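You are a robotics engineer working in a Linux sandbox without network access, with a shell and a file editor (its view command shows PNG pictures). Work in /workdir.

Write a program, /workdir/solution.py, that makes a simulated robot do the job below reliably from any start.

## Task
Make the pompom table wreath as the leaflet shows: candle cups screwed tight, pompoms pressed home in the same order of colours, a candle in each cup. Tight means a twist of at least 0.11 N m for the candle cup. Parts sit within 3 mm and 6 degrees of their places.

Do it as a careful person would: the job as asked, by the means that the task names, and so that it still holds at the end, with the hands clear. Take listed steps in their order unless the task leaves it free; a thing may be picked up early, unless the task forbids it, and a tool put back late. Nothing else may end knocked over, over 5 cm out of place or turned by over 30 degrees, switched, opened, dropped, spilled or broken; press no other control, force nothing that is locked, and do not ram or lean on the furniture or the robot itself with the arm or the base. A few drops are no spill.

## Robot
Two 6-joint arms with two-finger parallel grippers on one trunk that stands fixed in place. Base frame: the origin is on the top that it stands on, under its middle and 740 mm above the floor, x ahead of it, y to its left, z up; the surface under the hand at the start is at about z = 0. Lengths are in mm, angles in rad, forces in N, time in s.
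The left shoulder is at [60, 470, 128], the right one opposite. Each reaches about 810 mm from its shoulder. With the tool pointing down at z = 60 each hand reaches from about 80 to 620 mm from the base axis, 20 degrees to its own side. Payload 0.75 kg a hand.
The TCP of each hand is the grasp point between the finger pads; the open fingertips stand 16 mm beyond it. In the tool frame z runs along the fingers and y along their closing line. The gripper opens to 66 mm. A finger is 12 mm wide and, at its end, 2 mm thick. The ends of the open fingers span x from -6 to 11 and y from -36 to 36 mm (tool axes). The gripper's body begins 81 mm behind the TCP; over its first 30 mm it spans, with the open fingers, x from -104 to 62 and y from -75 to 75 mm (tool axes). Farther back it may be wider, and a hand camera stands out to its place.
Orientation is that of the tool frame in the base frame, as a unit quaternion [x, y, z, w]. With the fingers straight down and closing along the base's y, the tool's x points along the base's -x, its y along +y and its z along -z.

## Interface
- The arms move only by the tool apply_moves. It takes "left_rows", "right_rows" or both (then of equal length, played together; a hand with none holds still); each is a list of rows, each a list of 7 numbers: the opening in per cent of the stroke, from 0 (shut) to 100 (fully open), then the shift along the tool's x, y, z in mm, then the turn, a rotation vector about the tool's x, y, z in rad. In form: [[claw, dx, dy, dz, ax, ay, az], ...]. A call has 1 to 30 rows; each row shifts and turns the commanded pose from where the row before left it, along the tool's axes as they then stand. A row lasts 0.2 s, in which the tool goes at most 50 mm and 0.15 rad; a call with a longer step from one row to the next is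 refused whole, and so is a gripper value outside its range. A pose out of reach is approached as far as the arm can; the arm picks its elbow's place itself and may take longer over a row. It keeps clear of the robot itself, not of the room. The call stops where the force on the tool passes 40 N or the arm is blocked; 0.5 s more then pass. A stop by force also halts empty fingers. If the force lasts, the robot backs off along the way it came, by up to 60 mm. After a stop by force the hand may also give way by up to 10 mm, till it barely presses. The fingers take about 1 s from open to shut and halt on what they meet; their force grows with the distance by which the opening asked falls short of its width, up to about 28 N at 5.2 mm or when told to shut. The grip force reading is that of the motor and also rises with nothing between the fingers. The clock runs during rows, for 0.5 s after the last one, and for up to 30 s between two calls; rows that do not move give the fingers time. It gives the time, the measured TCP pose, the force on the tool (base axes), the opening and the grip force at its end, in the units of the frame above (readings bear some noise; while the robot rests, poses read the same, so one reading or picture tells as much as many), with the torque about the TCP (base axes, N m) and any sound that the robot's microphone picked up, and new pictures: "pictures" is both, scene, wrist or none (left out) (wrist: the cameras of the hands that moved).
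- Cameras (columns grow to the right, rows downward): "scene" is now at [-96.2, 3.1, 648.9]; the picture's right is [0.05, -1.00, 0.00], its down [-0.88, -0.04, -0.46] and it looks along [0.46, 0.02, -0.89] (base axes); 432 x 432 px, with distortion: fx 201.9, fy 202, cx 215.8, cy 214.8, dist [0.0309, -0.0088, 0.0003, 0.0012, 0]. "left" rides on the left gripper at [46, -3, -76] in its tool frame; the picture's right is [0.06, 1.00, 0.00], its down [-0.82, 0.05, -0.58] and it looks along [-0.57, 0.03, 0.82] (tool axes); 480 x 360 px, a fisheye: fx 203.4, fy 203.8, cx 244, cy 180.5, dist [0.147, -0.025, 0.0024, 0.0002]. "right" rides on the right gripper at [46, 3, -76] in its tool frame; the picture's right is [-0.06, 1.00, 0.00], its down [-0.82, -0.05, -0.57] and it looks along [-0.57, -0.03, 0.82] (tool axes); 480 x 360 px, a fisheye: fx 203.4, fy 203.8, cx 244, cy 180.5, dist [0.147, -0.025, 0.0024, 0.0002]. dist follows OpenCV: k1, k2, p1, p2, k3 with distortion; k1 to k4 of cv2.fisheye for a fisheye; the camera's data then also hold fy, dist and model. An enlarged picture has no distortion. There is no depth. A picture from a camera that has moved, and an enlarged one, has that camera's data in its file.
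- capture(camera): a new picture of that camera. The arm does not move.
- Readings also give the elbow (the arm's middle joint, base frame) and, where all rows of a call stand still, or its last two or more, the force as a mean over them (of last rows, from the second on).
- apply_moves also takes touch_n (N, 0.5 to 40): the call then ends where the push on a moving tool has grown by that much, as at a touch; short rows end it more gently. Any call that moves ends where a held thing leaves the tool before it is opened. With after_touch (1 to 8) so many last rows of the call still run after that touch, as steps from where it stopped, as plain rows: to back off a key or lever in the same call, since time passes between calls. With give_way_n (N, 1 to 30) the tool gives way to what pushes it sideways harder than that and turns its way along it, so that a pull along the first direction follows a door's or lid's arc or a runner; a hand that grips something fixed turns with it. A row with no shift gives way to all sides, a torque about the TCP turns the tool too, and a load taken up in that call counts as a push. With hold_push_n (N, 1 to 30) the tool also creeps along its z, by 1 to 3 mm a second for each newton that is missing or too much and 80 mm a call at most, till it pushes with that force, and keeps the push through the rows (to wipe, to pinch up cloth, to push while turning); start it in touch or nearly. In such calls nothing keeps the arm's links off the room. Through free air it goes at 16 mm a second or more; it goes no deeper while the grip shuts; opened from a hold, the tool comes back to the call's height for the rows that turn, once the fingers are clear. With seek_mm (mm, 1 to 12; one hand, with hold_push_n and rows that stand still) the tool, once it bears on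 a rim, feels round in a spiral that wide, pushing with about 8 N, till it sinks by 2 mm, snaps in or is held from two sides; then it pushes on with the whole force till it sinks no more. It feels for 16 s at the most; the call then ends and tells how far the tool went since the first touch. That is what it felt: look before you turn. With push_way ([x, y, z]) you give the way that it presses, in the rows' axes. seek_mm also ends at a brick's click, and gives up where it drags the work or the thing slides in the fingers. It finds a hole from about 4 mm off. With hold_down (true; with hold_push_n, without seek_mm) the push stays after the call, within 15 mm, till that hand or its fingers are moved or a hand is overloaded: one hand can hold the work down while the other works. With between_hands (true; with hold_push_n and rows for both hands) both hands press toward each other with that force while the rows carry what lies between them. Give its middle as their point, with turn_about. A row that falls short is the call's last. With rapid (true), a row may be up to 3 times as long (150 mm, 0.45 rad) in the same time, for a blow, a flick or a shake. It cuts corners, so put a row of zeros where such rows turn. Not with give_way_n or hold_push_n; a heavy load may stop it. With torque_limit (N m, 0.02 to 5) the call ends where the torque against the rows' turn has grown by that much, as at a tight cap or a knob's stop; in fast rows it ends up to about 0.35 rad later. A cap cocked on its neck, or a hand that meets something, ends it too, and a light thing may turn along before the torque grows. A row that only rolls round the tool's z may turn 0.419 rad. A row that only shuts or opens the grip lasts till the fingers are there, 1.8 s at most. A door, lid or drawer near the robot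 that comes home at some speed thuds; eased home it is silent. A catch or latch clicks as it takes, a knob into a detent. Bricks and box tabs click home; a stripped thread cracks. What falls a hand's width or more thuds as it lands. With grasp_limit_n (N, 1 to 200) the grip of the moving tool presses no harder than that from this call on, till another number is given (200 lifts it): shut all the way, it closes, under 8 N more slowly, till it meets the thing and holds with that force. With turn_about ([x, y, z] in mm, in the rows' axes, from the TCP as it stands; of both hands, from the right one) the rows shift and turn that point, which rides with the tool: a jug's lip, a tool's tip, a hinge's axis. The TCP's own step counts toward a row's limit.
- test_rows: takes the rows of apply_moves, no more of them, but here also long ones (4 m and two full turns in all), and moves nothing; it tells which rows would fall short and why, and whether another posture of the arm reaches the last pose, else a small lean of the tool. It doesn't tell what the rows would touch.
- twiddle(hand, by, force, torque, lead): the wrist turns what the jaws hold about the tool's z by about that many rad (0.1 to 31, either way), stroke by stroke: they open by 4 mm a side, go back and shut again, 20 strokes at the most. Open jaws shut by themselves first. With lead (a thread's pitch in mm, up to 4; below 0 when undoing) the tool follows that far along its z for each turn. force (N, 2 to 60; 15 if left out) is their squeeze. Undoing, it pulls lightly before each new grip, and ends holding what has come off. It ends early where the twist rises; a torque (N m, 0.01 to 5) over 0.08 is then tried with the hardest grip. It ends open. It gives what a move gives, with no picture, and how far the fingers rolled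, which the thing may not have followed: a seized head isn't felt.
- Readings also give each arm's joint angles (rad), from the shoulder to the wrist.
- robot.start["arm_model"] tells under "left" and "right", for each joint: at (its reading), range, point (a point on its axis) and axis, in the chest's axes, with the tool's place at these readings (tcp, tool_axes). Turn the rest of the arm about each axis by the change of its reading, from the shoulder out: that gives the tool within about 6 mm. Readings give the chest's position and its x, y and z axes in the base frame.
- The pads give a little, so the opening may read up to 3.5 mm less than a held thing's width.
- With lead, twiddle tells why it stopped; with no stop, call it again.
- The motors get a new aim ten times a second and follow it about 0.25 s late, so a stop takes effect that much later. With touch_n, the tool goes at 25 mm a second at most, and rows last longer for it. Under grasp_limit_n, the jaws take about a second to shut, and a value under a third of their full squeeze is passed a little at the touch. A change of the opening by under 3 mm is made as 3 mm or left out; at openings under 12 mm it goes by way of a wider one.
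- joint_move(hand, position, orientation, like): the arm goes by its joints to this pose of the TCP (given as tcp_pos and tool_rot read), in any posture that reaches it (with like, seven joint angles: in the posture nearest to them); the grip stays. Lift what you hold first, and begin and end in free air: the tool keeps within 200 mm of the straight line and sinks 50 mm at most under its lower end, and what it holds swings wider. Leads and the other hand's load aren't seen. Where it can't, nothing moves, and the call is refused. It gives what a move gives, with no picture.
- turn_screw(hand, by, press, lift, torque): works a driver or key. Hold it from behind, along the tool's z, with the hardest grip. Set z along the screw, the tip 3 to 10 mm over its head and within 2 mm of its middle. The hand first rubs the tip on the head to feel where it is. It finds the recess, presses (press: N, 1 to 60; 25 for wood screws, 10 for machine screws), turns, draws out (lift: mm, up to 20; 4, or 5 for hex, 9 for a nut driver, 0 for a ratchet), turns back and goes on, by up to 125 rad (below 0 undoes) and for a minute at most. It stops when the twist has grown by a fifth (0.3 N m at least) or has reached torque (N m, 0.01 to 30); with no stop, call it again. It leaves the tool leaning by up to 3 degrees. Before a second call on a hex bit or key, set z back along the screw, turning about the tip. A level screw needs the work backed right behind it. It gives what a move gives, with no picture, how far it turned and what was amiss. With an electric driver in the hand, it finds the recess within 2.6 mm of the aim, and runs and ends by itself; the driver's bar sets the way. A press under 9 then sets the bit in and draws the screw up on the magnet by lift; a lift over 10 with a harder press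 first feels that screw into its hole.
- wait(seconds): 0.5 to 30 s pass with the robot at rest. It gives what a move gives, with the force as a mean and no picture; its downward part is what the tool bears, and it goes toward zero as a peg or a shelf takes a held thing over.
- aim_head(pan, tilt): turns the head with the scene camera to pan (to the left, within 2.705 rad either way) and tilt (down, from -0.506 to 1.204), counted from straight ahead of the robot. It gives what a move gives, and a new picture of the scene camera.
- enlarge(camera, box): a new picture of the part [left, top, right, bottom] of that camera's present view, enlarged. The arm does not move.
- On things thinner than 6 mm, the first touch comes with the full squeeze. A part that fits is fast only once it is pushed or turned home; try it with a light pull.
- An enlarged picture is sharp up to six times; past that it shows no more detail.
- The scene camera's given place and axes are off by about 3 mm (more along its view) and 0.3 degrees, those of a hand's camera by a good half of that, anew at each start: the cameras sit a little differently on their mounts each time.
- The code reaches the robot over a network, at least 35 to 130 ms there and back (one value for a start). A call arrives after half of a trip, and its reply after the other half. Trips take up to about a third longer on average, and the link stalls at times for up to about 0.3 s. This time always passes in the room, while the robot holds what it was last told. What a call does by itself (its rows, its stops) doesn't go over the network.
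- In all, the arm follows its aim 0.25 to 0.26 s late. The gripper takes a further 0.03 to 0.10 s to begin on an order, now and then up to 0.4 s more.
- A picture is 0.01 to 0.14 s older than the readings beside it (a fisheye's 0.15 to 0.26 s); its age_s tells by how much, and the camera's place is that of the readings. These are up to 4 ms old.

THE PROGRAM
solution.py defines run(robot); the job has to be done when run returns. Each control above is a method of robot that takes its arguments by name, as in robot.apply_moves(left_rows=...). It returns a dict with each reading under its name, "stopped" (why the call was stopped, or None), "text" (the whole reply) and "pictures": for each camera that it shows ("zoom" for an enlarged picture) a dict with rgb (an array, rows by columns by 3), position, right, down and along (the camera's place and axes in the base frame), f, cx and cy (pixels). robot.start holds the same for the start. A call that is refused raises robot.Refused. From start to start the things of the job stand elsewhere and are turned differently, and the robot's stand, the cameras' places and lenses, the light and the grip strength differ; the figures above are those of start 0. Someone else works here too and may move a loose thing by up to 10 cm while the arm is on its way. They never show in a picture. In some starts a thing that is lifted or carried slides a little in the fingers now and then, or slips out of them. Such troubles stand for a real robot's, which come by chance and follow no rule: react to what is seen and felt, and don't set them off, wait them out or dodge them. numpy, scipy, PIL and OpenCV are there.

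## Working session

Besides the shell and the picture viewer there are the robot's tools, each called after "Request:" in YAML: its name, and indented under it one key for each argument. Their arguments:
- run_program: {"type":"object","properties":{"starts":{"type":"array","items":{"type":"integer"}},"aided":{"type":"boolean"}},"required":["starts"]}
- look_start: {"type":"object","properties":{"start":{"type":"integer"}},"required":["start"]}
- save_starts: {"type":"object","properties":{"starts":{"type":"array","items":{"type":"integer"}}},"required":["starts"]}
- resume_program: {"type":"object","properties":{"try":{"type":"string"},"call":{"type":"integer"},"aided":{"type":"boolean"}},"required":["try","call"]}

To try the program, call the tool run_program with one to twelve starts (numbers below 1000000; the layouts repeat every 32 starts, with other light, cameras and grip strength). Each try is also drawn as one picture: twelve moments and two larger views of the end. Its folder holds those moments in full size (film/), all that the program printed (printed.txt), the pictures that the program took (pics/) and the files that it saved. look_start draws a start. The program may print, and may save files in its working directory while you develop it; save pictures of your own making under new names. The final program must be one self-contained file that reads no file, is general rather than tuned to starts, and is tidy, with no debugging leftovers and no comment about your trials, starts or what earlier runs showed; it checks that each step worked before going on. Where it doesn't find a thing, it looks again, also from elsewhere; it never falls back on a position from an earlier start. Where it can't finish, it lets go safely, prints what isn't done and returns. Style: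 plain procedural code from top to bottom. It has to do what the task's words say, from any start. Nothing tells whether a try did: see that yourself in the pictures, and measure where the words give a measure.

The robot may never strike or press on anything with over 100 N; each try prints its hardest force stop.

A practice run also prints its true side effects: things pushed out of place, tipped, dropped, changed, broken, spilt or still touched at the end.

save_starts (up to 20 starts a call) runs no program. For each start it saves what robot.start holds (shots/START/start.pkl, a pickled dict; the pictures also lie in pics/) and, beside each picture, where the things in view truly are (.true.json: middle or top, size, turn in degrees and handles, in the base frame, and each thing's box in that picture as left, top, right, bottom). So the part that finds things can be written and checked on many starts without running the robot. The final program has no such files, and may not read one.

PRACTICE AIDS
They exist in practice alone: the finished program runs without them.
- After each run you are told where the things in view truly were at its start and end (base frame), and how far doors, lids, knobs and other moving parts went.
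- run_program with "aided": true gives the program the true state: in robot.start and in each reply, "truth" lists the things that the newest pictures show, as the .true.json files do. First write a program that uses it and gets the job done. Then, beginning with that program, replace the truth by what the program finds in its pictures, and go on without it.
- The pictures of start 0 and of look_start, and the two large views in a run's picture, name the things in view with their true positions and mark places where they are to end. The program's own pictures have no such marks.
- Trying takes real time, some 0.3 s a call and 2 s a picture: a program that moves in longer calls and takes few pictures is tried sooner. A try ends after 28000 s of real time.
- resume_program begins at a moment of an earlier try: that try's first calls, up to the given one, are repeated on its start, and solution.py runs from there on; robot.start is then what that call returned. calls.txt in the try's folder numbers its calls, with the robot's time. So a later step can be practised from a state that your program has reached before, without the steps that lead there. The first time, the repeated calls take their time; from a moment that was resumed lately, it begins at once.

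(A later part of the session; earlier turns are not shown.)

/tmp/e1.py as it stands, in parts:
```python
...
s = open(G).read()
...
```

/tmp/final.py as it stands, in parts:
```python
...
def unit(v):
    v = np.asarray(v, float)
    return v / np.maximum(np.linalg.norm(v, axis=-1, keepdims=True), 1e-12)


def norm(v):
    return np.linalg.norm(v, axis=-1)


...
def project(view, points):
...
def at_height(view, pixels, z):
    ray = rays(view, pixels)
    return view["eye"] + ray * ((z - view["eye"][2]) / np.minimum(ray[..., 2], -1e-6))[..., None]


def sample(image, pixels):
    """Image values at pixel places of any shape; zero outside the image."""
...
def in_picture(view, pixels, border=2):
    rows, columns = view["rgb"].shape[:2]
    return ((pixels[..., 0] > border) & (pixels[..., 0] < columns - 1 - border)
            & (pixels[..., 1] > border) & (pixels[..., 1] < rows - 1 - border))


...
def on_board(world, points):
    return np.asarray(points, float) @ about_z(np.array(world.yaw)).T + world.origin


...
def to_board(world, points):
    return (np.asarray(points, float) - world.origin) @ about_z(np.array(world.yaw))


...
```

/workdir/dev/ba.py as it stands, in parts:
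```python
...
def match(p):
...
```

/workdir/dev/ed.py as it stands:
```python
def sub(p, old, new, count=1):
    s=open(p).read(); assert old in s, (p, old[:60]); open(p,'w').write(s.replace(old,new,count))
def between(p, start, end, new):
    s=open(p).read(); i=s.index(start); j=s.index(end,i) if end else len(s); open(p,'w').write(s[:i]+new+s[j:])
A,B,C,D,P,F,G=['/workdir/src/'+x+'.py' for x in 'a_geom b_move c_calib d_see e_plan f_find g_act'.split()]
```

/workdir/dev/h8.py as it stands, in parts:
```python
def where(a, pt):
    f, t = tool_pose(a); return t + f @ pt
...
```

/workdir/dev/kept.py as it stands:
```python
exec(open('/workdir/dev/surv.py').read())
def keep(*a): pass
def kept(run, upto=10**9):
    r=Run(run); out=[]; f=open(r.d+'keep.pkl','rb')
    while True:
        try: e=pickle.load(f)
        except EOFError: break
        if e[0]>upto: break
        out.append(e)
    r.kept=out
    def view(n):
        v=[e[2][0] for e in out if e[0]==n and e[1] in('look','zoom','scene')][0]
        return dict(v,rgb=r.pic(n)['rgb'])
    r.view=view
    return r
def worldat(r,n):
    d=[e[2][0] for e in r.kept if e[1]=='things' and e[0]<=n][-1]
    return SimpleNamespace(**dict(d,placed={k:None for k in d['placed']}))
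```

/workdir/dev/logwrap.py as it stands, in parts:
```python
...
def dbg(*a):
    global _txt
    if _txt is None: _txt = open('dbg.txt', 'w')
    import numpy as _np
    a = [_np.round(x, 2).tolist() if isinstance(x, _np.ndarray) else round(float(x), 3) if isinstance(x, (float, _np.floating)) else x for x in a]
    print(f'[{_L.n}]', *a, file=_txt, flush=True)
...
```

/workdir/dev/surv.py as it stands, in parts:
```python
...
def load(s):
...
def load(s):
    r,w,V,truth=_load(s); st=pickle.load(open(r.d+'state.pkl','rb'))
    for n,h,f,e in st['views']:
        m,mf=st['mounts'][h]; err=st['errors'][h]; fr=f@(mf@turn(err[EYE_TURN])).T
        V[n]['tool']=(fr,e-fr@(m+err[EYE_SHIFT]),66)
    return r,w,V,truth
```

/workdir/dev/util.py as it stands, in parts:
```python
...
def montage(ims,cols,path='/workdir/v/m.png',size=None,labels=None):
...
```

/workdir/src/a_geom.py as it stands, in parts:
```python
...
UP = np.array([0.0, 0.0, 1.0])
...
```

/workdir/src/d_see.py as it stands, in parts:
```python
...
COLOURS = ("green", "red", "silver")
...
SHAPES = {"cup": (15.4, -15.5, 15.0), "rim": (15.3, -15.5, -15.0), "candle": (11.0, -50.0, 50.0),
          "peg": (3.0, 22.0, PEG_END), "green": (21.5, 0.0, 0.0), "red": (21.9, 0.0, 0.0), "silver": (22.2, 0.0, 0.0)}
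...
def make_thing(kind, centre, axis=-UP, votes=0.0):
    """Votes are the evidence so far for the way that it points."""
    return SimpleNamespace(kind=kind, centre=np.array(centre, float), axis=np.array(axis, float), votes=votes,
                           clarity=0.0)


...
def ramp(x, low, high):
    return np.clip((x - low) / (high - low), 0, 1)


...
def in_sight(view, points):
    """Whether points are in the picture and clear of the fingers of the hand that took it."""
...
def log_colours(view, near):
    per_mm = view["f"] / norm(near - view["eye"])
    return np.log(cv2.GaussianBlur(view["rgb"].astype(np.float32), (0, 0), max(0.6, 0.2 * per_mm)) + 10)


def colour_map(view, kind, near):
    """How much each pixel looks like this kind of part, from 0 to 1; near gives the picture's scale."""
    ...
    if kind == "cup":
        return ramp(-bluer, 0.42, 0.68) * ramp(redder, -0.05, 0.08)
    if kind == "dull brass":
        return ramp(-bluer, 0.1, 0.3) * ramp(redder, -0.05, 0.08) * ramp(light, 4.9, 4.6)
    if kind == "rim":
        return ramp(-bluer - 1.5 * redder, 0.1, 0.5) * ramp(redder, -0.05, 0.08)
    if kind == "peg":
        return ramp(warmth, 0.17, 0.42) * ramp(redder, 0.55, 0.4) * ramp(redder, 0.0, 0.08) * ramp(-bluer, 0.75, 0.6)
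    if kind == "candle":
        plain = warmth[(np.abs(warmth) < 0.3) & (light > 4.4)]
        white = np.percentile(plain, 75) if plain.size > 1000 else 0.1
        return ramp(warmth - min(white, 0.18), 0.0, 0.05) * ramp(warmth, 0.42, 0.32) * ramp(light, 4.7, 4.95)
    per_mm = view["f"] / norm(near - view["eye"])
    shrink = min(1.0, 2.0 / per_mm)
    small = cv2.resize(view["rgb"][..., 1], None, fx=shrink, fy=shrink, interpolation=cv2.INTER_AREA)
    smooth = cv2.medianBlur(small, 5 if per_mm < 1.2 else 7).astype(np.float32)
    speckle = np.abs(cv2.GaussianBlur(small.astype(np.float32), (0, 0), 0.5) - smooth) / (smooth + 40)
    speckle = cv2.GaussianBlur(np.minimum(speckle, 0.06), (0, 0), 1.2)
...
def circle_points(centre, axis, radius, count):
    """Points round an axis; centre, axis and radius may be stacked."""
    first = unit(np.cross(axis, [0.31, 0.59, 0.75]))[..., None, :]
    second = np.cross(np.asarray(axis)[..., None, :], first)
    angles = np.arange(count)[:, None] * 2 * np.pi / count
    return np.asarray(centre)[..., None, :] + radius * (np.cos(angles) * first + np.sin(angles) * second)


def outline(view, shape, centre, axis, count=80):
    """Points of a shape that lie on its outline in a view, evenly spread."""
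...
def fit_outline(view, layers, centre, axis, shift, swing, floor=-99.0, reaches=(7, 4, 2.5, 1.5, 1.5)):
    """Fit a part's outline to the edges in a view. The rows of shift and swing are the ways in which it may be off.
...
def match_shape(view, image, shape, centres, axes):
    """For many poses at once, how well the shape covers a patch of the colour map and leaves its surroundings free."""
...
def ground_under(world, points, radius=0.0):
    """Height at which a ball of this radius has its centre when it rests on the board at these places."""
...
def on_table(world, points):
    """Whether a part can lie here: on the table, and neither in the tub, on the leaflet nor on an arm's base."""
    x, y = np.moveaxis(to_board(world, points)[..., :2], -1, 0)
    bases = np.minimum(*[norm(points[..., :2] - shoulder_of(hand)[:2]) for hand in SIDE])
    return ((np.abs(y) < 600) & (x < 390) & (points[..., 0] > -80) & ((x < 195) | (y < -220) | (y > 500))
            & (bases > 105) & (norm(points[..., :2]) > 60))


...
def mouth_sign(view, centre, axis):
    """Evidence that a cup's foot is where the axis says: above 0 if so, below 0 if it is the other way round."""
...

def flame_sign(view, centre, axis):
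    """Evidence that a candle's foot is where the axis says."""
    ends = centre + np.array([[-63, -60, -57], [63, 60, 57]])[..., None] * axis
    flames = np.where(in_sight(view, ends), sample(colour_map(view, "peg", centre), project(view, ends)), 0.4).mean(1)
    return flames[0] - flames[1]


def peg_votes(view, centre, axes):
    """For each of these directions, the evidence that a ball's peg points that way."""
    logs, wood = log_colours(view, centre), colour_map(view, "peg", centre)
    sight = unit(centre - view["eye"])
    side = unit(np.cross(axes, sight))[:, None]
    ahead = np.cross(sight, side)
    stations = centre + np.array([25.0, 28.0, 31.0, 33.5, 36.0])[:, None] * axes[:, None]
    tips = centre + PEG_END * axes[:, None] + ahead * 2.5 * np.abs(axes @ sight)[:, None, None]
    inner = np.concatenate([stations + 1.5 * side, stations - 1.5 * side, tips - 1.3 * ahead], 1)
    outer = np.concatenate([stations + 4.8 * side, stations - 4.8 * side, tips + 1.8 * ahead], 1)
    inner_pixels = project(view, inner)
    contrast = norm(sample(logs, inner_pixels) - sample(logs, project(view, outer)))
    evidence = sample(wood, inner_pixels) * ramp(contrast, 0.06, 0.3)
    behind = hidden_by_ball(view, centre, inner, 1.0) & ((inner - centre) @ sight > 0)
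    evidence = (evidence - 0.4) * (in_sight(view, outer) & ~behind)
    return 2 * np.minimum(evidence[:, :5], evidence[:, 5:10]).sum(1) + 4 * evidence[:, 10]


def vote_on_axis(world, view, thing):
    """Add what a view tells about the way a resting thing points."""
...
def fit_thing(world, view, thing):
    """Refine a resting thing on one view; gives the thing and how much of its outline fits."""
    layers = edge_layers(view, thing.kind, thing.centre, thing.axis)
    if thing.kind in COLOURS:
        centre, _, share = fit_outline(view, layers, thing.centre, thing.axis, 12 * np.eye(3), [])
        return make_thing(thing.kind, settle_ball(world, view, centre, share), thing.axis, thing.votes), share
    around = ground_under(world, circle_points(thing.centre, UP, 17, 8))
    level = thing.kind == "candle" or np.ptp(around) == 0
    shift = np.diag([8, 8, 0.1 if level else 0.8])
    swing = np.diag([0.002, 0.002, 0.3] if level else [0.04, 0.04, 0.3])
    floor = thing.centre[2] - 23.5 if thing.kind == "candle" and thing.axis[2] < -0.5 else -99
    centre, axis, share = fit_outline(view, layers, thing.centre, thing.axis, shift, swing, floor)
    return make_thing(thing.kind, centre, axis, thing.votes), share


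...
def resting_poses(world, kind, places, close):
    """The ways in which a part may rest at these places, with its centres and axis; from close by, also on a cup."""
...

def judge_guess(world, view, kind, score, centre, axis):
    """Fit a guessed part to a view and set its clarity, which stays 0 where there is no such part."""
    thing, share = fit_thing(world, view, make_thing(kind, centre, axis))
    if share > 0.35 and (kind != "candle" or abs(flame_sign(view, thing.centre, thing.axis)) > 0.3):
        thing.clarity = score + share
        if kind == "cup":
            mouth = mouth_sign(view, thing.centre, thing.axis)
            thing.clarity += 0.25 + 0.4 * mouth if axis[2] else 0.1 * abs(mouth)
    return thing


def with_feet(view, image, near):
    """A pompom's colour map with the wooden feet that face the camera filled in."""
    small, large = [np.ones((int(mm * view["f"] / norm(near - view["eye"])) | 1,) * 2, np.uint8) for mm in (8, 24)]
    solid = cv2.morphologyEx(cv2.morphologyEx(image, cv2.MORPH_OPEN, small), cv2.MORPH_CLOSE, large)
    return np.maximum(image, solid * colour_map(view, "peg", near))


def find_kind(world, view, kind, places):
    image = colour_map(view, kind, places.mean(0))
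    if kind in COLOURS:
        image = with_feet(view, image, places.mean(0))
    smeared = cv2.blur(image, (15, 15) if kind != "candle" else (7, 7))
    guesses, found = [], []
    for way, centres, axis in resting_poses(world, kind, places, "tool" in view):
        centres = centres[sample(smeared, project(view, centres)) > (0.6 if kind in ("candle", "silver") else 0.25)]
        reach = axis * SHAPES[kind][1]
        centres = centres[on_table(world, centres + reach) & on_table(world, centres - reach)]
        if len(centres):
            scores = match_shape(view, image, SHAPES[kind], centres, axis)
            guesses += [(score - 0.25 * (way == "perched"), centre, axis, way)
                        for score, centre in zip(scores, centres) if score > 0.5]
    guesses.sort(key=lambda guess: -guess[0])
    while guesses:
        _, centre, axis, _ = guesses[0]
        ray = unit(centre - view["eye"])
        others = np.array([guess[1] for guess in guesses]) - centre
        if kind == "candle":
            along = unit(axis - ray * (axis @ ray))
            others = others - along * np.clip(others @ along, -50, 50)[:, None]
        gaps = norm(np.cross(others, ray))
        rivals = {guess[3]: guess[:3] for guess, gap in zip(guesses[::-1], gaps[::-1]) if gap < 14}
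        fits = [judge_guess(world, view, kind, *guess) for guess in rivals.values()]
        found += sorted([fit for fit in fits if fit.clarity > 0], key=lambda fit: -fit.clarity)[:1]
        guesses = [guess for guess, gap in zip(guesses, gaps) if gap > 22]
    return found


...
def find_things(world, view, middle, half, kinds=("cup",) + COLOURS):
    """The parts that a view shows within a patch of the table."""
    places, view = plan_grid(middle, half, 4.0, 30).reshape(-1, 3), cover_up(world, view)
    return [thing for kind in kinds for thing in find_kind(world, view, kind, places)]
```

```bash
cd /workdir && cat > dev/cdata.py <<'EOF'
exec(open('/workdir/dev/kept.py').read())
import sys,re
out=[]
for d in sorted(glob.glob('/workdir/runs/%s_*'%sys.argv[1])):
    run=d.split('/')[-1]; r=kept(run)
    drops=[int(re.match(r'\[(\d+)\]',l).group(1)) for l in open(d+'/dbg.txt') if 'DROP candle' in l]
    if not drops: continue
    cy=max(t['centre'][1] for t in r.by[0][3]['truth'] if 'battery' in t['name'])-365
    for n,tag,items in r.kept:
        if n<drops[0] or tag not in ('look','scene','zoom'): continue
        rep=r.by[n][3]
        try: w=worldat(r,n+25 if tag=='scene' else n)
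        except IndexError: continue
        cs=[]
        for t in rep.get('truth') or []:
            if 'battery' not in t['name']: continue
            T=np.radians(t['tilt']); az=np.radians(t['yaw']+90)+w.yaw; ax=np.array([np.sin(T)*np.cos(az),np.sin(T)*np.sin(az),-np.cos(T)])
            cs.append((on_board(w,np.array(t['centre'])-[384,cy,0])+12.5*ax,ax,t['tilt']))
        cam=list(rep['pictures'])[0]
        out.append(dict(run=run,n=n,tag=tag,view=items[0],world=w,true=cs,file=f'{r.d}pics/{r.pre[n]:03d}_{cam}.png',width=rep.get('left_gripper_width')))
pickle.dump(out,open('/workdir/cdata%s.pkl'%sys.argv[1],'wb'))
print(len(out),{k:sum(e['tag']==k and any(c[2]>20 for c in e['true']) for e in out) for k in ('look','scene','zoom')})
EOF
python dev/cdata.py 033; for s in 1004 1006 1010 1016 1013 2025; do d=runs/033_start$s; echo "== $s"; awk '/DROP candle/{p=1} p' $d/dbg.txt | grep -E 'DROP|TROUBLE|FASTENED|PICK|REST|grip |axis|way' | cut -d' ' -f2- | sed 's/TROUBLE //; s/the candle part//; s/ 0.0 0.0$//; s/\[.*\]//' | cut -c1-62 | uniq | grep -v 'c3.0' | grep -v 'test drop' | head -32 | tr '\n' ';'; echo; done
```

```text
2339 {'look': 397, 'scene': 1848, 'zoom': 36}
== 1004
DROP candle 16 ;grip 20.4 24.0 ;  axis 1.0 24.0 0.0 23.869 0.006;FASTENED candle 2 True 1680.5;PICK left can(8.0,-61.0,20.0 T90/30 c1.7) 9.811 96.0;grip 20.5 96.0 ;REST 1.712 can(-262.5,136.9,11.7 T90/104 c0.0);PICK left can(-262.5,136.9,11.7 T90/104 c1.0) 5.119 48.0; isn't where it was seen;PICK left can(-259.6,135.8,11.0 T90/103 c1.2) 12.872 88.0;grip 20.4 88.0 ;REST 1.286 can(-262.5,136.9,11.7 T90/104 c0.0);DROP candle 17 ;PICK left can(-263.2,145.7,11.0 T90/102 c1.4) 12.355 88.0;grip 20.4 88.0 ;REST 1.26 can(-262.5,136.9,11.7 T90/104 c0.0);PICK left can(-262.5,136.9,11.7 T90/104 c1.0) 12.194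 88.0; isn't where it was seen;PICK left can(-261.6,135.5,11.0 T90/105 c1.3) 15.455 48.0; isn't where it was seen;grip 20.4 24.0 ;REST 0.447 can(-237.8,-63.2,50.7 c0.0);PICK left can(-237.8,-63.2,50.7 c1.0) 0.063 24.0; isn't where it was seen;PICK left can(-197.7,-63.9,11.0 T90/179 c1.0) 14.153 80.0;PICK left can(-237.6,-63.4,50.0 c1.4) 2.936 16.0;grip 20.5 16.0 ;  axis 1.0 16.0 0.0 14.199 0.0;FASTENED candle 6 True 1970.0;grip 20.4 16.0 ;  axis 1.0 16.0 0.0 15.274 -0.006;FASTENED candle 10 True 2016.5;
== 1006
DROP candle 16 ;grip 20.4 24.0 ;  axis 0.848 24.0 0.0 23.4 0.006;FASTENED candle 2 True 1585.5;PICK left can(0.1,20.3,20.0 T90/104 c1.8) 8.9 88.0;grip 20.4 88.0 ;REST 1.601 can(-257.2,181.4,11.7 T90/104 c0.0);DROP candle 17 ;PICK left can(-318.2,183.6,11.0 T90/103 c1.8) 5.321 48.0; isn't where it was seen;grip 20.4 24.0 ;  axis 1.0 24.0 0.0 23.597 -0.003;FASTENED candle 6 True 1713.7;grip 20.4 16.0 ;  axis 1.0 16.0 0.0 15.786 0.0;FASTENED candle 10 True 1758.9;PICK left can(-315.9,184.8,11.0 T90/102 c1.3) 22.63 88.0;grip 20.4 88.0 ;REST 2.194 can(-232.9,-18.7,11.7 T90/-101 c0.0);PICK right can(-232.9,-18.7,11.7 T90/-101 c1.0) 8.122 96.0;way -12.819;grip 20.4 80.0 ;REST 1.599 can(-258.5,-218.6,11.7 T90/-104 c0.0);PICK right can(-258.5,-218.6,11.7 T90/-104 c1.0) 5.183 48.0;grip 20.4 48.0 ;  axis 1.0 48.0 0.0 48.761 0.0;FASTENED candle 14 True 1873.6;
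== 1010
DROP candle 17 ;PICK left can(-103.7,276.9,39.0 T90/125 c1.8) 6.934 56.0;grip 20.4 56.0 ;  axis 1.0 56.0 0.0 55.602 -0.003;FASTENED candle 6 True 1570.6;grip 20.6 16.0 ;DROP candle 18 ;PICK right can(-5.3,-57.2,59.0 c1.8) 0.063 24.0;grip 20.6 16.0 ;  axis 1.0 16.0 0.0 15.881 -0.004;FASTENED candle 10 True 1652.0;grip 20.6 16.0 ;DROP candle 19 ;PICK right can(9.2,-4.2,20.0 T90/-88 c1.8) 9.125 96.0;grip 20.6 96.0 ;REST 1.668 can(-260.6,-222.0,11.7 T90/-104 c0.0);PICK right can(-260.6,-222.0,11.7 T90/-104 c1.0) 5.376 48.0;grip 20.6 48.0 ;  axis 1.0 48.0 0.0 47.309 -0.001;FASTENED candle 14 True 1756.0;
== 1016
DROP candle 16 ;grip 20.5 24.0 ;  axis 1.0 24.0 0.0 23.858 -0.007;FASTENED candle 2 True 1475.2;PICK left can(-35.9,-1.2,20.0 T90/106 c1.8) 8.673 96.0;grip 20.5 88.0 ;REST 1.751 can(-263.2,185.6,11.7 T90/104 c0.0);PICK left can(-263.2,185.6,11.7 T90/104 c1.0) 5.041 48.0;grip 20.4 48.0 ;  axis 1.0 48.0 0.0 50.876 0.012;FASTENED candle 6 True 1541.0;grip 20.5 16.0 ;DROP candle 18 ;grip 20.4 16.0 ;  axis 1.0 16.0 0.0 16.478 0.007;FASTENED candle 10 True 1605.9;grip 20.6 24.0 ;  axis 1.0 24.0 0.0 22.764 0.026;FASTENED candle 14 True 1644.1;
== 1013
DROP candle 16 ;grip 20.8 24.0 ;  axis 1.0 24.0 0.0 23.414 0.007;FASTENED candle 2 True 1337.5;grip 20.8 24.0 ;DROP candle 17 ;grip 20.8 24.0 ;  axis 1.0 24.0 0.0 24.055 -0.006;FASTENED candle 6 True 1445.5;PICK left can(168.7,197.9,20.0 T90/-71 c1.9) 25.847 -104.0 0.0;grip 20.6 -88.0 ; is stuck;PICK left can(169.3,198.6,20.0 T90/-69 c1.9) 33.667 -104.0 0.0;PICK left can(171.2,199.7,20.0 T90/-66 c1.6) 26.31 48.0 0.0 -5;the hand is blocked;PICK left can(170.1,198.7,20.0 T90/-70 c1.9) 35.022 -104.0 0.0;PICK left can(172.1,199.9,20.0 T90/-67 c1.5) 30.744 96.0 0.0 -;grip 20.6 96.0 ;REST 1.841 can(-238.7,-21.0,11.7 T90/-101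 c0.0);way -9.849;PICK right can(-238.7,-21.0,11.7 T90/-101 c1.0) 8.206 96.0;grip 20.6 88.0 ;REST 1.867 can(-263.3,-221.0,11.7 T90/-104 c0.0);PICK right can(-263.3,-221.0,11.7 T90/-104 c1.0) 5.33 48.0;grip 20.6 48.0 ;  axis 1.0 48.0 0.0 49.843 -0.005;FASTENED candle 10 True 1732.9;PICK right can(373.2,-527.7,11.0 T90/-120 c1.4) 19.828 136.0 0; isn't where it was seen;stopped in row 6 (right hand): the force on the tool passed it;no candle part is in reach;
== 2025
DROP candle 19 ;PICK right can(23.6,-31.0,20.0 T90/-105 c1.9) 8.551 96.0;PICK right can(20.0,-44.5,20.0 T90/75 c1.5) 9.725 88.0; isn't where it was seen;PICK right can(23.6,-31.0,20.0 T90/-105 c1.9) 12.188 -96.0; isn't where it was seen;PICK right can(23.6,-31.0,20.0 T90/-105 c1.9) 18.551 96.0;PICK right can(19.9,-44.4,20.0 T90/75 c1.5) 19.749 88.0;PICK right can(28.5,-12.8,20.0 T90/-106 c1.3) 21.224 -96.0; isn't where it was seen;PICK right can(23.6,-31.0,20.0 T90/-105 c1.9) 22.189 -96.0;grip 20.5 88.0 ;REST 1.85 can(-262.5,-218.8,11.7 T90/-104 c0.0);PICK right can(-262.5,-218.8,11.7 T90/-104 c1.0) 5.283 48.0;PICK right can(-265.4,-234.0,11.0 T90/76 c1.7) 13.025 -104.0;grip 20.5 -104.0 ;REST 3.287 can(-262.5,-218.8,11.7 T90/-35 c0.0);PICK right can(-262.5,-218.8,11.7 T90/-35 c1.0) 7.03 48.0;grip 20.5 48.0 ;  axis 1.0 48.0 0.0 47.593 -0.001;FASTENED candle 14 True 1557.5;
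```

```bash
cd /workdir && cat > dev/cload.py <<'EOF'
exec(open('/workdir/dev/kept.py').read())
import os
DATA=[e for f in sorted(glob.glob('/workdir/cdata0*.pkl')) for e in pickle.load(open(f,'rb'))]
def vw(e): return dict(e['view'],rgb=np.array(Image.open(e['file']).convert('RGB')))
def loose(e): return [c for c in e['true'] if c[2]>8 and c[0][2]<75]
def hover(e):
    if e['tag']!='look': return None
    fr,tcp,w=e['view']['tool']
    for c in loose(e):
        if w>30 and norm((c[0]-tcp)[:2])<45: return c
def paint(v,im,c,ax,col):
    for x,y in project(v,outline(v,(11,-50,50),c,ax,60)): cv2.circle(im,(int(round(x)),int(round(y))),0,col,-1)
    x,y=project(v,c-62*ax); cv2.circle(im,(int(x),int(y)),9,col,1)
EOF
cat > /tmp/v3.py <<'EOF'
exec(open('/workdir/dev/cload.py').read())
H=[e for e in DATA if hover(e)]; print(len(H))
ims=[];labs=[];seen=[]
for e in H:
    c=hover(e); key=(e['run'],tuple((c[0]//25).astype(int)))
    if key in seen: continue
    seen.append(key); v=vw(e); im=v['rgb'].copy(); paint(v,im,c[0],c[1],(255,0,255)); ims.append(im[:, 60:420]); labs.append(f"{e['run'][9:]} {e['n']}")
print(len(ims)); montage(ims[:24],6,size=(300,300),labels=labs)
EOF
python /tmp/v3.py
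```

```text
57
22
```

View /workdir/v/m.png

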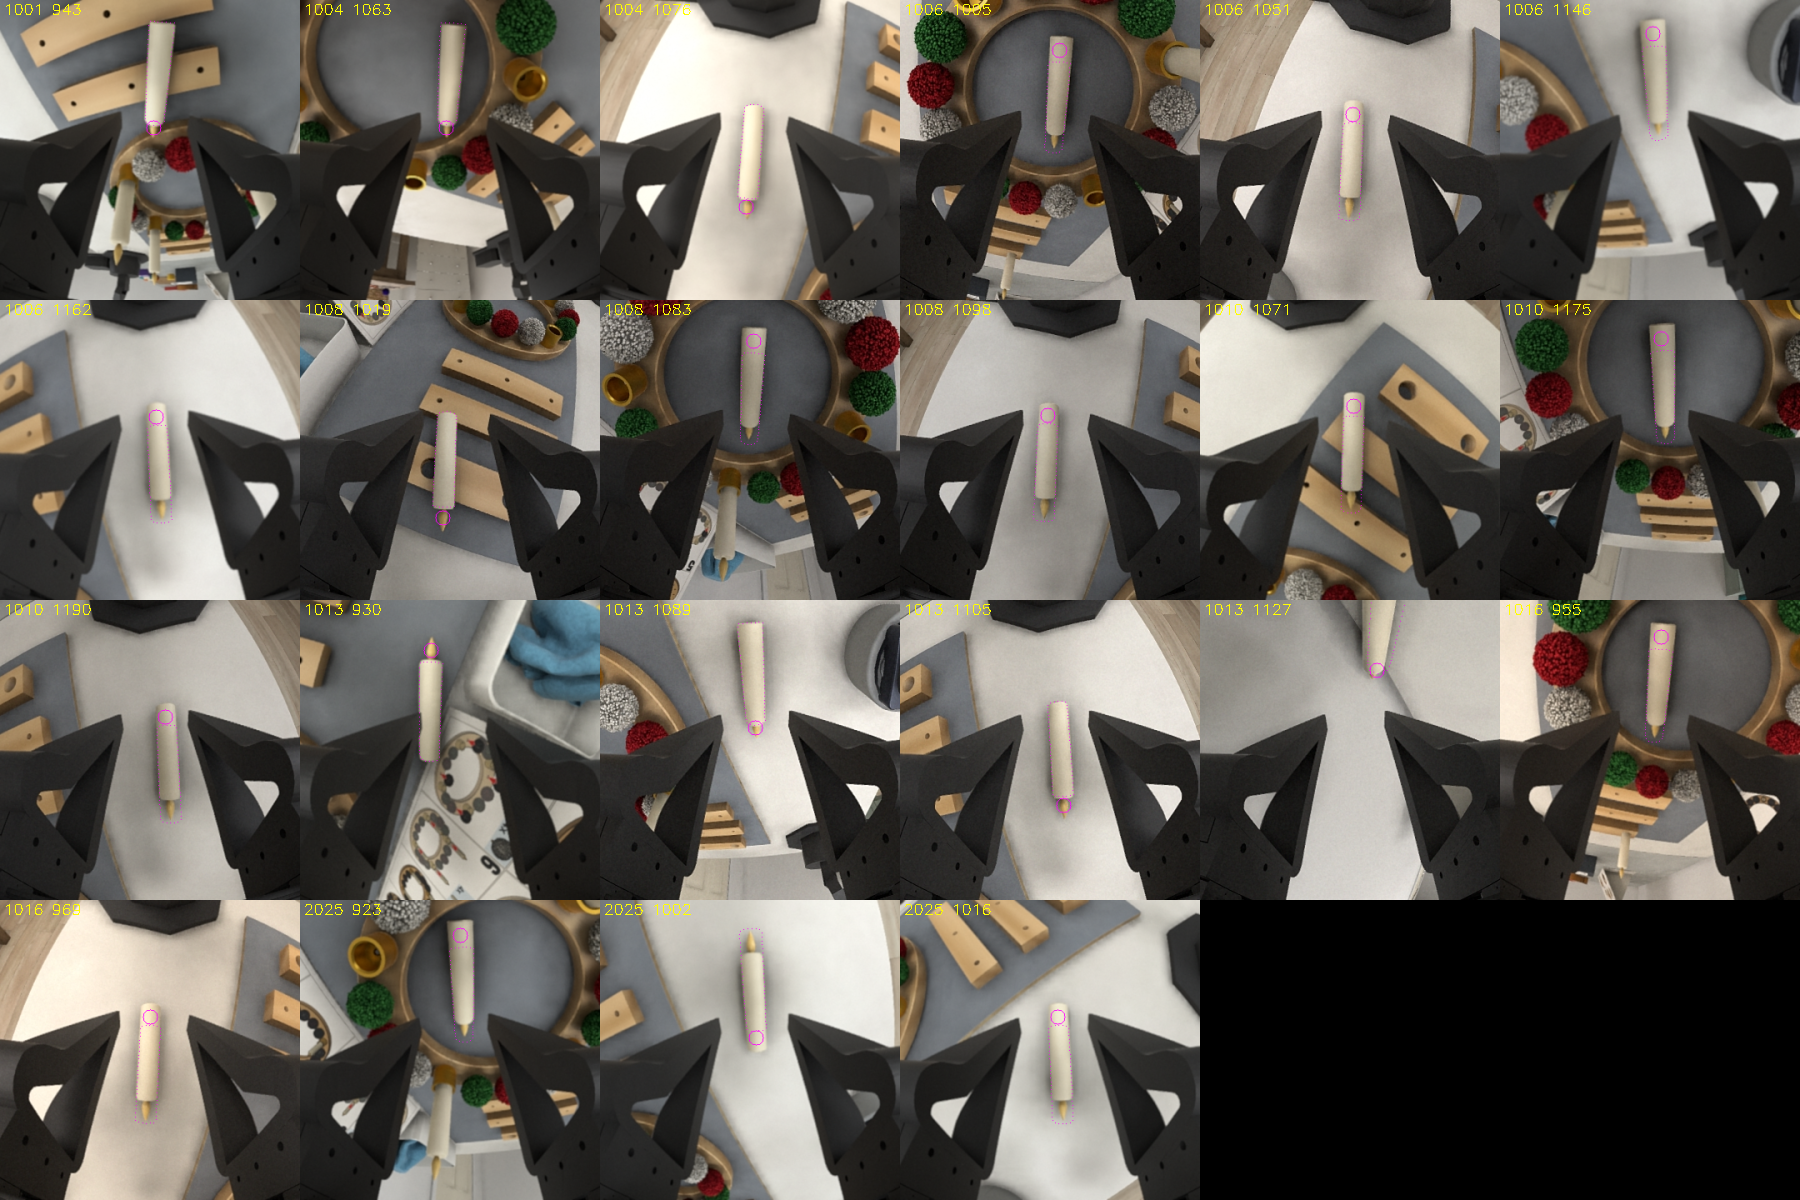

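```bash
cd /workdir && cat > /tmp/v4.py <<'EOF'
exec(open('/workdir/dev/cload.py').read())
seen=set()
for e in DATA:
    if e['tag']=='zoom': continue
    for c,ax,T in loose(e):
        if e['tag']=='look' and not hover(e): continue
        mid=c-12.5*ax
        key=(e['run'],e['tag'],tuple((mid//25).astype(int)))
        v=dict(e['view'],rgb=np.zeros((360,480,3)) if e['tag']=='look' else np.zeros((432,432,3)))
        if key in seen or not in_picture(v,project(v,mid+np.outer([-60,60],ax)),5).all(): continue
        seen.add(key); v=vw(e); L=log_colours(v,c)
        side=unit(np.cross(ax,c-v['eye'])); st=mid+np.outer(np.arange(-30,31,10),ax)
        f=lambda p:(lambda m:f"({m[1]:.2f} r{m[0]-m[1]:+.2f} b{m[2]-m[1]:+.2f})")(np.median(sample(L,project(v,p)).reshape(-1,3),0))
        ends=[mid+np.outer(s*np.array([45,48,51]),ax) for s in (1,-1)]
        ends.sort(key=lambda p:-(lambda m:m[0]-m[2])(np.median(sample(L,project(v,p)),0)))
        print(e['run'][9:],e['tag'][0],v['rgb'].shape[0],'body',f(st),'sides',f(st+16*side),f(st-16*side),'fl',f(ends[0]))
EOF
python /tmp/v4.py | awk 'NR%2==0 || $2=="s"'
```

```text
1000 s 432 body (5.40 r+0.06 b-0.14) sides (4.76 r-0.01 b+0.02) (4.45 r+0.00 b+0.01) fl (5.27 r+0.17 b-0.33)
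1001 s 432 body (5.57 r+0.00 b-0.06) sides (4.81 r+0.21 b-0.32) (5.11 r+0.18 b-0.35) fl (5.48 r+0.10 b-0.36)
1003 s 432 body (5.47 r+0.06 b-0.15) sides (4.94 r+0.00 b-0.01) (4.53 r-0.27 b-0.68) fl (3.69 r+1.47 b+0.13)
1003 s 432 body (5.48 r+0.06 b-0.14) sides (4.95 r+0.00 b-0.01) (4.53 r-0.34 b-0.61) fl (3.85 r+1.42 b+0.14)
1004 s 432 body (5.53 r-0.01 b-0.08) sides (4.69 r-0.07 b+0.05) (4.57 r-0.06 b+0.04) fl (5.20 r+0.12 b-0.41)
1004 l 360 body (5.51 r+0.06 b-0.14) sides (5.25 r+0.03 b-0.07) (5.03 r+0.05 b-0.08) fl (5.28 r+0.17 b-0.42)
1004 s 432 body (5.57 r-0.02 b-0.05) sides (2.76 r-0.01 b-0.01) (5.37 r-0.02 b-0.03) fl (5.49 r+0.05 b-0.30)
1004 s 432 body (5.58 r-0.02 b-0.04) sides (5.38 r-0.02 b-0.03) (0.00 r+0.00 b+0.00) fl (5.50 r+0.05 b-0.30)
1005 s 432 body (5.15 r+0.07 b-0.16) sides (4.73 r-0.02 b+0.00) (0.00 r+0.00 b+0.00) fl (3.96 r+0.25 b-0.34)
1005 s 432 body (5.37 r+0.05 b-0.12) sides (4.39 r-0.02 b+0.01) (5.14 r+0.03 b-0.06) fl (4.71 r+0.12 b-0.28)
1006 s 432 body (5.37 r+0.01 b-0.11) sides (4.74 r-0.05 b+0.02) (4.41 r-0.05 b+0.05) fl (5.24 r+0.13 b-0.45)
1006 l 360 body (5.38 r+0.06 b-0.12) sides (4.93 r+0.04 b-0.06) (5.10 r+0.04 b-0.04) fl (5.11 r+0.18 b-0.44)
1006 l 360 body (5.30 r+0.05 b-0.11) sides (5.01 r+0.02 b-0.05) (4.90 r+0.02 b-0.06) fl (5.15 r+0.15 b-0.41)
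1008 s 432 body (5.45 r+0.03 b-0.11) sides (4.99 r+0.15 b-0.22) (4.62 r+0.21 b-0.34) fl (5.34 r+0.13 b-0.40)
1008 l 360 body (5.18 r+0.05 b-0.12) sides (4.16 r-0.02 b+0.01) (4.72 r+0.19 b-0.25) fl (4.93 r+0.16 b-0.43)
1008 s 432 body (5.41 r+0.04 b-0.13) sides (4.51 r-0.03 b+0.00) (4.70 r-0.03 b+0.01) fl (5.27 r+0.16 b-0.43)
1008 l 360 body (5.04 r+0.06 b-0.12) sides (4.29 r-0.02 b+0.03) (4.10 r-0.03 b+0.00) fl (4.94 r+0.15 b-0.42)
1009 s 432 body (5.44 r+0.06 b-0.13) sides (5.47 r+0.05 b-0.12) (5.25 r+0.06 b-0.07) fl (5.36 r+0.07 b-0.15)
1010 s 432 body (5.40 r+0.04 b-0.12) sides (5.04 r+0.18 b-0.32) (4.58 r+0.20 b-0.30) fl (5.29 r+0.15 b-0.45)
1010 l 360 body (5.25 r+0.05 b-0.15) sides (4.60 r+0.19 b-0.31) (4.43 r-0.02 b+0.01) fl (4.96 r+0.16 b-0.44)
1010 s 432 body (5.37 r+0.05 b-0.12) sides (4.33 r-0.02 b+0.03) (4.71 r-0.01 b+0.01) fl (5.23 r+0.16 b-0.39)
1010 l 360 body (5.17 r+0.06 b-0.14) sides (4.37 r-0.01 b+0.01) (4.18 r+0.00 b+0.00) fl (5.15 r+0.15 b-0.37)
1013 s 432 body (5.50 r+0.02 b-0.10) sides (4.83 r-0.00 b-0.04) (4.49 r-0.04 b+0.03) fl (5.40 r+0.12 b-0.38)
1013 l 360 body (5.36 r+0.06 b-0.12) sides (4.95 r+0.03 b-0.07) (5.14 r+0.03 b-0.04) fl (5.26 r+0.17 b-0.39)
1016 s 432 body (5.47 r+0.06 b-0.13) sides (4.84 r+0.00 b+0.01) (4.54 r+0.00 b+0.00) fl (5.22 r+0.19 b-0.43)
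1016 l 360 body (5.42 r+0.09 b-0.16) sides (4.97 r+0.08 b-0.11) (5.11 r+0.06 b-0.09) fl (5.15 r+0.20 b-0.46)
2025 s 432 body (5.40 r+0.06 b-0.13) sides (4.41 r+0.00 b+0.01) (4.66 r+0.01 b+0.00) fl (5.32 r+0.16 b-0.41)
2025 l 360 body (5.28 r+0.05 b-0.12) sides (4.50 r-0.03 b+0.04) (4.31 r-0.01 b+0.01) fl (5.24 r+0.14 b-0.40)
2025 l 360 body (5.34 r+0.04 b-0.12) sides (5.08 r+0.01 b-0.04) (5.04 r+0.01 b-0.05) fl (5.14 r+0.15 b-0.41)
```

```bash
cd /workdir && python - <<'EOF'
exec(open('dev/ed.py').read())
between(D,'    if kind == "candle":\n        plain = warmth','    per_mm = view["f"] / norm(near - view["eye"])\n    shrink','')
between(D,'def flame_sign(','def peg_votes(','''def tints_at(view, logs, points):
    """How light, how red and how yellow a picture is at these points."""
    red, green, blue = np.moveaxis(sample(logs, project(view, points)), -1, 0)
    return np.stack([green, red - green, green - blue], -1)


def wax_bars(view, logs, centres, axis, stations):
    """For many candle poses and stations along them, whether a pale bar is seen that stands out from both sides."""
    side = unit(np.cross(axis, centres - view["eye"]))[:, None, None]
    points = (centres[:, None] + np.outer(stations, axis))[:, :, None] + side * np.array([[-16], [-4], [4], [16]])
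    tints = tints_at(view, logs, points)
    warmth = tints[..., 1:3, 1:].sum(-1)
    pale = (ramp(tints[..., 1:3, 0], 4.5, 4.8) * ramp(warmth, 0.44, 0.36) * ramp(warmth, -0.03, 0.02)).min(-1)
    steps = tints[..., 1:3, :] - tints[..., ::3, :]
    return pale * ramp(np.maximum(steps[..., 0], 0) + 2 * norm(steps[..., 1:]), 0.07, 0.22).min(-1)


def match_candle(view, logs, centres, axis):
    """For many poses at once, how well such a bar of a candle's length is seen."""
    scores, stations = np.zeros(len(centres)), np.r_[np.linspace(-45, 45, 10), -56, 56]
    likely = wax_bars(view, logs, centres, axis, [-20, 20]).mean(1) > 0.45
    if likely.any():
        seen = in_sight(view, centres[likely, None] + np.outer(stations, axis))
        bars = wax_bars(view, logs, centres[likely], axis, stations) * seen
        scores[likely] = bars[:, :10].sum(1) / (0.6 * seen[:, :10].sum(1) + 4) - 0.15 * bars[:, 10:].sum(1)
    return scores


def flame_sign(view, centre, axis):
    """Evidence that a candle's foot is where the axis says: a flame is yellower than both wax and wood."""
    logs, side = log_colours(view, centre), unit(np.cross(axis, centre - view["eye"]))
    wax = np.median(tints_at(view, logs, centre + np.outer(np.arange(-40, 41, 10), axis)), 0)
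    ends = centre + np.array([[-63, -60, -57], [63, 60, 57]])[..., None, None] * axis + np.outer([-2.5, 0, 2.5], side)
    light, red, yellow = np.moveaxis(tints_at(view, logs, ends) - wax, -1, 0)
    flames = ramp(yellow, 0.08, 0.18) * ramp(yellow - 1.5 * red, 0.02, 0.09) * ramp(red, -0.02, 0.02)
    flames = np.where(in_sight(view, ends), flames * ramp(light, -0.9, -0.6), 0.3).max(2).mean(1)
    return flames[0] - flames[1]


''')
sub(D,'''    around = ground_under(world, circle_points(thing.centre, UP, 17, 8))
    level = thing.kind == "candle" or np.ptp(around) == 0
''','''    if thing.kind == "candle" and abs(thing.axis[2]) < 0.9 and "tool" in view:
        centre, axis, share = fit_outline(view, layers, thing.centre, thing.axis, 12 * np.eye(3), 0.15 * np.eye(3),
                                          reaches=(9, 7, 5, 4, 2.5, 1.5, 1.5))
        body = centre + np.outer(np.arange(-48, 49, 8), axis)
        gap, ray = (body[:, 2] - ground_under(world, body, SHAPES["candle"][0])).min(), unit(centre - view["eye"])
        return make_thing("candle", centre + (gap < 6) * gap * ray / max(-ray[2], 0.5), axis, thing.votes), share
    around = ground_under(world, circle_points(thing.centre, UP, 17, 8))
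    level = thing.kind == "candle" or np.ptp(around) == 0
''')
between(D,'def judge_guess(','def with_feet(','''def judge_guess(world, view, kind, score, centre, axis):
    """Fit a guessed part to a view and set its clarity, which stays 0 where there is no such part."""
    thing, share = fit_thing(world, view, make_thing(kind, centre, axis))
    if kind == "candle":
        flame = abs(flame_sign(view, thing.centre, thing.axis))
        thing.parts = score, share, flame
        thing.clarity = (score + share / 2 + flame / 2) * (score + share + flame > 0.5)
    elif share > 0.35:
        thing.clarity = score + share
        if kind == "cup":
            mouth = mouth_sign(view, thing.centre, thing.axis)
            thing.clarity += 0.25 + 0.4 * mouth if axis[2] else 0.1 * abs(mouth)
    return thing


''')
between(D,'def find_kind(','    while guesses:','''def guess_poses(world, view, kind, places):
    """The likely poses of a kind of part as score, centre, axis and way of resting, the best first."""
    near, guesses = places.mean(0), []
    image = log_colours(view, near) if kind == "candle" else colour_map(view, kind, near)
    if kind in COLOURS:
        image = with_feet(view, image, near)
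    smeared = cv2.blur(image, (15, 15))
    for way, centres, axis in resting_poses(world, kind, places, "tool" in view):
        if kind != "candle":
            centres = centres[sample(smeared, project(view, centres)) > (0.6 if kind == "silver" else 0.25)]
        reach = axis * max(SHAPES[kind][1], -25)
        centres = centres[on_table(world, centres + reach) & on_table(world, centres - reach)]
        if len(centres):
            scores = (match_candle(view, image, centres, axis) if kind == "candle"
                      else match_shape(view, image, SHAPES[kind], centres, axis))
            guesses += [(score - 0.25 * (way == "perched"), centre, axis, way)
                        for score, centre in zip(scores[scores > 0.5], centres[scores > 0.5])]
    return sorted(guesses, key=lambda guess: -guess[0])


def find_kind(world, view, kind, places):
    guesses, found = guess_poses(world, view, kind, places), []
''')
EOF
cat > dev/ceval.py <<'EOF'
exec(open('/workdir/dev/cload.py').read())
import time,sys
mode=sys.argv[1]; part=int(sys.argv[2]); seen={}; k=0; res=[]; t0=time.time()
for i,e in enumerate(DATA):
    w=SimpleNamespace(**vars(e['world'])); v=e['view']
    st=[make_thing('candle',c if ax[2]<0 else c-25*ax,-UP) for c,ax,T in e['true'] if T<=8 or c[2]>=75]
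    w.things=st; w.placed={k_:None for k_ in w.placed if k_[0]=='candle'}
    if mode=='hand':
        if e['tag']!='look' or v['tool'][2]<30: continue
        fr,tcp,_=v['tool']
        if v['tool'][2]>60: mid=tcp+165*fr[:,2]; half=(140,140)
        else: mid=tcp-90*UP; half=(130,130)
        key=(e['run'],tuple((tcp//20).astype(int)),tuple(np.round(fr[:,0],0)))
    else:
        if e['tag']!='scene': continue
        mid=at_height(dict(v),[216,216],30.); half=(108,108)
        key=(e['run'],tuple((mid//20).astype(int)),tuple(tuple((c[0]//25).astype(int)) for c in loose(e) if norm((c[0]-mid)[:2])<200))
    if key in seen: continue
    seen[key]=1; k+=1
    if k%2!=part: continue
    v=vw(e); found=find_things(w,v,mid,half,['candle'])
    for t in found: vote_on_axis(w,v,t)
    T=[(c-12.5*ax,ax) for c,ax,_ in loose(e)]
    for m,ax in T:
        hit=[t for t in found if norm(np.cross(t.centre-12.5*t.axis-m,unit(m-v['eye'])))<30]
        inside=(np.abs((m-mid)[:2])<half[0]-8).all()
        if hit:
            t=max(hit,key=lambda t:t.clarity); found=[u for u in found if u is not t]; d=t.centre-12.5*t.axis-m
            res.append(('hit',i,e['run'][9:],e['n'],np.round(t.parts,2).tolist(),np.round([d@ax,d@unit(np.cross(ax,UP)),d[2]],1).tolist(),int(np.degrees(np.arccos(min(1,abs(t.axis@ax))))),bool(hover(e)),inside,t))
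        elif inside: res.append(('miss',i,e['run'][9:],e['n'],np.round(to_board(w,m)).tolist(),bool(hover(e)),None))
    for t in found: res.append(('false',i,e['run'][9:],e['n'],np.round(t.parts,2).tolist(),np.round(to_board(w,t.centre)).tolist(),round(t.axis[2],1),t))
pickle.dump(res,open(f'/tmp/ce_{mode}{part}.pkl','wb')); print(mode,k,time.time()-t0)
EOF
cat > dev/cres.py <<'EOF'
import pickle,sys,numpy as np
mode=sys.argv[1]; R=sorted([x for p in (0,1) for x in pickle.load(open(f'/tmp/ce_{mode}{p}.pkl','rb'))],key=lambda x:x[1])
H=[x for x in R if x[0]=='hit']; print('hits',len(H),'miss',sum(x[0]=='miss' for x in R),'false',sum(x[0]=='false' for x in R))
for x in H:
    if x[8] and (sum(x[4])<2.2 or np.abs(x[5]).max()>(4 if mode=='hand' and x[7] else 15) or x[6]>8): print(*x[:-2])
for x in R:
    if x[0]=='miss': print(*x[:-1])
F=sorted([x for x in R if x[0]=='false'],key=lambda x:-sum(x[4]))
for x in F[:12]: print(*x[:-1])
print('false sums',np.histogram([sum(x[4]) for x in F],[0,1,1.2,1.4,1.6,1.8,2,3])[0])
EOF
python dev/ceval.py hand 0 & python dev/ceval.py hand 1; wait; python dev/cres.py hand
```

```text
hand 176 31.468955516815186
hand 176 32.771345138549805
hits 70 miss 4 false 163
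hit 398 1001 1256 [1.0, 0.86, 1.0] [-1.7, 0.1, 5.6] 6 True
hit 399 1001 1259 [0.94, 0.96, 0.11] [-0.6, -0.1, 3.0] 7 True
hit 691 1004 1063 [1.0, 0.99, 0.44] [-0.8, 1.0, 4.4] 7 True
hit 692 1004 1076 [1.0, 0.58, 1.0] [-1.4, 0.7, 4.4] 4 True
hit 708 1004 1102 [1.0, 0.85, 0.67] [-0.4, 0.7, 4.8] 7 True
hit 781 1004 1297 [1.0, 0.98, 1.0] [1.9, -0.2, 10.1] 9 True
hit 938 1005 931 [1.0, 0.96, 0.0] [-21.7, 0.3, 21.0] 38 False
hit 954 1005 974 [1.0, 0.93, 0.0] [-21.5, -4.4, 20.9] 37 False
hit 967 1005 991 [1.0, 0.97, 0.0] [-19.5, -3.6, 10.8] 36 False
hit 980 1005 1008 [1.0, 0.85, 0.0] [2.2, 2.7, 4.8] 40 False
hit 1006 1005 1042 [1.0, 0.96, 0.33] [2.1, 2.4, 4.0] 39 False
hit 1035 1005 1110 [1.0, 0.97, 0.0] [-23.9, -1.6, 16.5] 35 False
hit 1048 1005 1127 [0.62, 0.0, 0.3] [-2.6, 3.6, 14.0] 16 False
hit 1061 1005 1144 [0.81, 0.4, 0.3] [-25.1, 9.2, 41.5] 74 False
hit 1100 1005 1195 [0.96, 0.93, 0.3] [-38.8, -2.7, 13.6] 19 False
hit 1178 1005 1297 [0.96, 0.98, 0.3] [7.1, 3.3, 16.1] 22 False
hit 1191 1005 1314 [1.0, 0.98, 0.0] [-6.4, 7.6, 13.5] 24 False
hit 1204 1005 1331 [0.93, 0.68, 0.3] [-18.5, 0.2, 41.5] 73 False
hit 1217 1005 1348 [1.0, 0.94, 0.3] [3.9, 0.5, 15.1] 27 False
hit 1230 1005 1365 [0.93, 0.43, 0.38] [7.5, 1.2, 41.5] 74 False
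hit 1243 1005 1382 [1.0, 0.95, 0.02] [-21.1, -0.2, 22.1] 37 False
hit 1256 1005 1399 [0.79, 0.94, 0.3] [2.4, 2.7, 10.6] 21 False
hit 1269 1005 1416 [0.71, 0.89, 0.3] [2.3, -3.2, 13.9] 16 False
hit 1282 1005 1433 [1.0, 0.92, 0.64] [1.4, 0.1, 10.4] 37 False
hit 1295 1005 1450 [0.62, 0.18, 0.3] [-4.3, -0.5, 12.7] 17 False
hit 1321 1005 1484 [0.8, 0.99, 0.3] [5.4, -2.1, 14.1] 15 False
hit 1407 1006 1048 [1.0, 0.89, 0.7] [4.6, -1.5, 22.3] 11 False
hit 1408 1006 1051 [1.0, 0.97, 1.0] [1.1, 0.1, 7.7] 7 True
hit 1431 1006 1146 [1.0, 0.96, 0.31] [0.3, 0.6, 7.6] 12 True
hit 1432 1006 1162 [1.0, 0.99, 1.0] [0.4, -0.3, 12.5] 11 True
hit 1455 1008 1022 [1.0, 0.96, 0.93] [-0.2, 1.7, 4.5] 5 True
hit 1468 1008 1039 [1.0, 0.97, 0.7] [0.3, 0.3, 4.7] 5 True
hit 1496 1008 1098 [1.0, 0.98, 1.0] [1.8, -0.8, 8.6] 8 True
hit 1587 1008 1310 [0.96, 0.95, 0.03] [1.7, 0.6, 2.4] 1 True
hit 1600 1008 1327 [1.0, 0.95, 0.97] [-1.6, 0.5, 6.7] 9 True
hit 1626 1008 1361 [1.0, 0.61, 0.0] [-2.2, 1.4, 29.5] 89 True
hit 1938 1010 1175 [1.0, 0.99, 0.53] [0.7, -0.2, 5.2] 8 True
hit 1939 1010 1190 [1.0, 0.98, 1.0] [1.2, 0.8, 7.8] 7 True
hit 1983 1013 902 [1.0, 0.84, 0.33] [4.0, 7.7, 5.5] 11 False
hit 1987 1013 930 [1.0, 0.94, 0.7] [-0.9, 1.2, 10.1] 3 True
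hit 2014 1013 999 [1.0, 0.9, 0.7] [-3.5, 10.1, 25.2] 15 False
hit 2044 1013 1073 [0.96, 0.99, 0.04] [24.9, 0.5, 12.8] 12 True
hit 2045 1013 1089 [1.0, 0.95, 0.37] [-0.1, -0.4, 5.1] 8 True
hit 2046 1013 1105 [1.0, 1.0, 1.0] [-1.5, -0.2, 7.5] 7 True
hit 2049 1013 1127 [0.7, 0.99, 0.3] [24.8, -5.7, 2.9] 3 True
hit 2248 1016 955 [1.0, 0.96, 1.0] [0.2, -0.6, 11.2] 8 True
hit 2249 1016 969 [1.0, 0.87, 1.0] [0.9, 0.2, 9.8] 9 True
hit 2287 2025 923 [1.0, 1.0, 0.38] [0.3, 0.0, 7.0] 11 True
hit 2288 2025 926 [1.0, 0.86, 1.0] [0.6, 0.4, 6.6] 6 True
hit 2301 2025 943 [1.0, 0.99, 1.0] [1.0, 1.1, 4.3] 4 True
hit 2316 2025 966 [0.99, 0.97, 1.0] [0.4, 0.8, 11.1] 10 True
hit 2330 2025 999 [1.0, 1.0, 0.47] [0.3, -0.5, 5.9] 9 False
hit 2331 2025 1002 [0.99, 0.97, 1.0] [1.6, -0.8, 11.0] 10 True
hit 2332 2025 1016 [1.0, 0.99, 1.0] [0.9, -0.4, 6.1] 5 True
miss 193 1001 741 [-13.0, 199.0, 38.0] False
miss 993 1005 1025 [77.0, 367.0, 30.0] False
miss 1548 1008 1259 [-5.0, 363.0, 42.0] True
miss 1716 1009 896 [7.0, 460.0, 17.0] False
false 1061 1005 1144 [0.8, 0.87, 0.3] [-9.0, 244.0, 22.0] -0.0
false 1282 1005 1433 [0.81, 0.83, 0.3] [-61.0, 255.0, 42.0] 0.1
false 1548 1008 1259 [0.85, 0.8, 0.2] [5.0, 332.0, 56.0] 0.4
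false 1282 1005 1433 [0.7, 0.85, 0.3] [-20.0, 335.0, 90.0] 0.1
false 1587 1008 1310 [0.91, 0.62, 0.3] [-129.0, 443.0, 20.0] -0.0
false 1061 1005 1144 [0.75, 0.77, 0.3] [-49.0, 331.0, 98.0] -0.0
false 1269 1005 1416 [0.8, 0.81, 0.2] [-25.0, 338.0, 74.0] 0.0
false 1405 1006 1042 [0.7, 0.79, 0.3] [191.0, 161.0, 21.0] -0.0
false 993 1005 1025 [0.63, 0.85, 0.3] [-56.0, 327.0, 31.0] -0.1
false 778 1004 1271 [0.84, 0.62, 0.3] [16.0, -448.0, 50.0] -1.0
false 504 1003 1084 [0.6, 0.83, 0.3] [-20.0, -327.0, 32.0] 0.0
false 1404 1006 1039 [0.53, 0.28, 0.9] [-56.0, 105.0, 44.0] 0.0
false sums [38 41 27 29 21  7  0]
```

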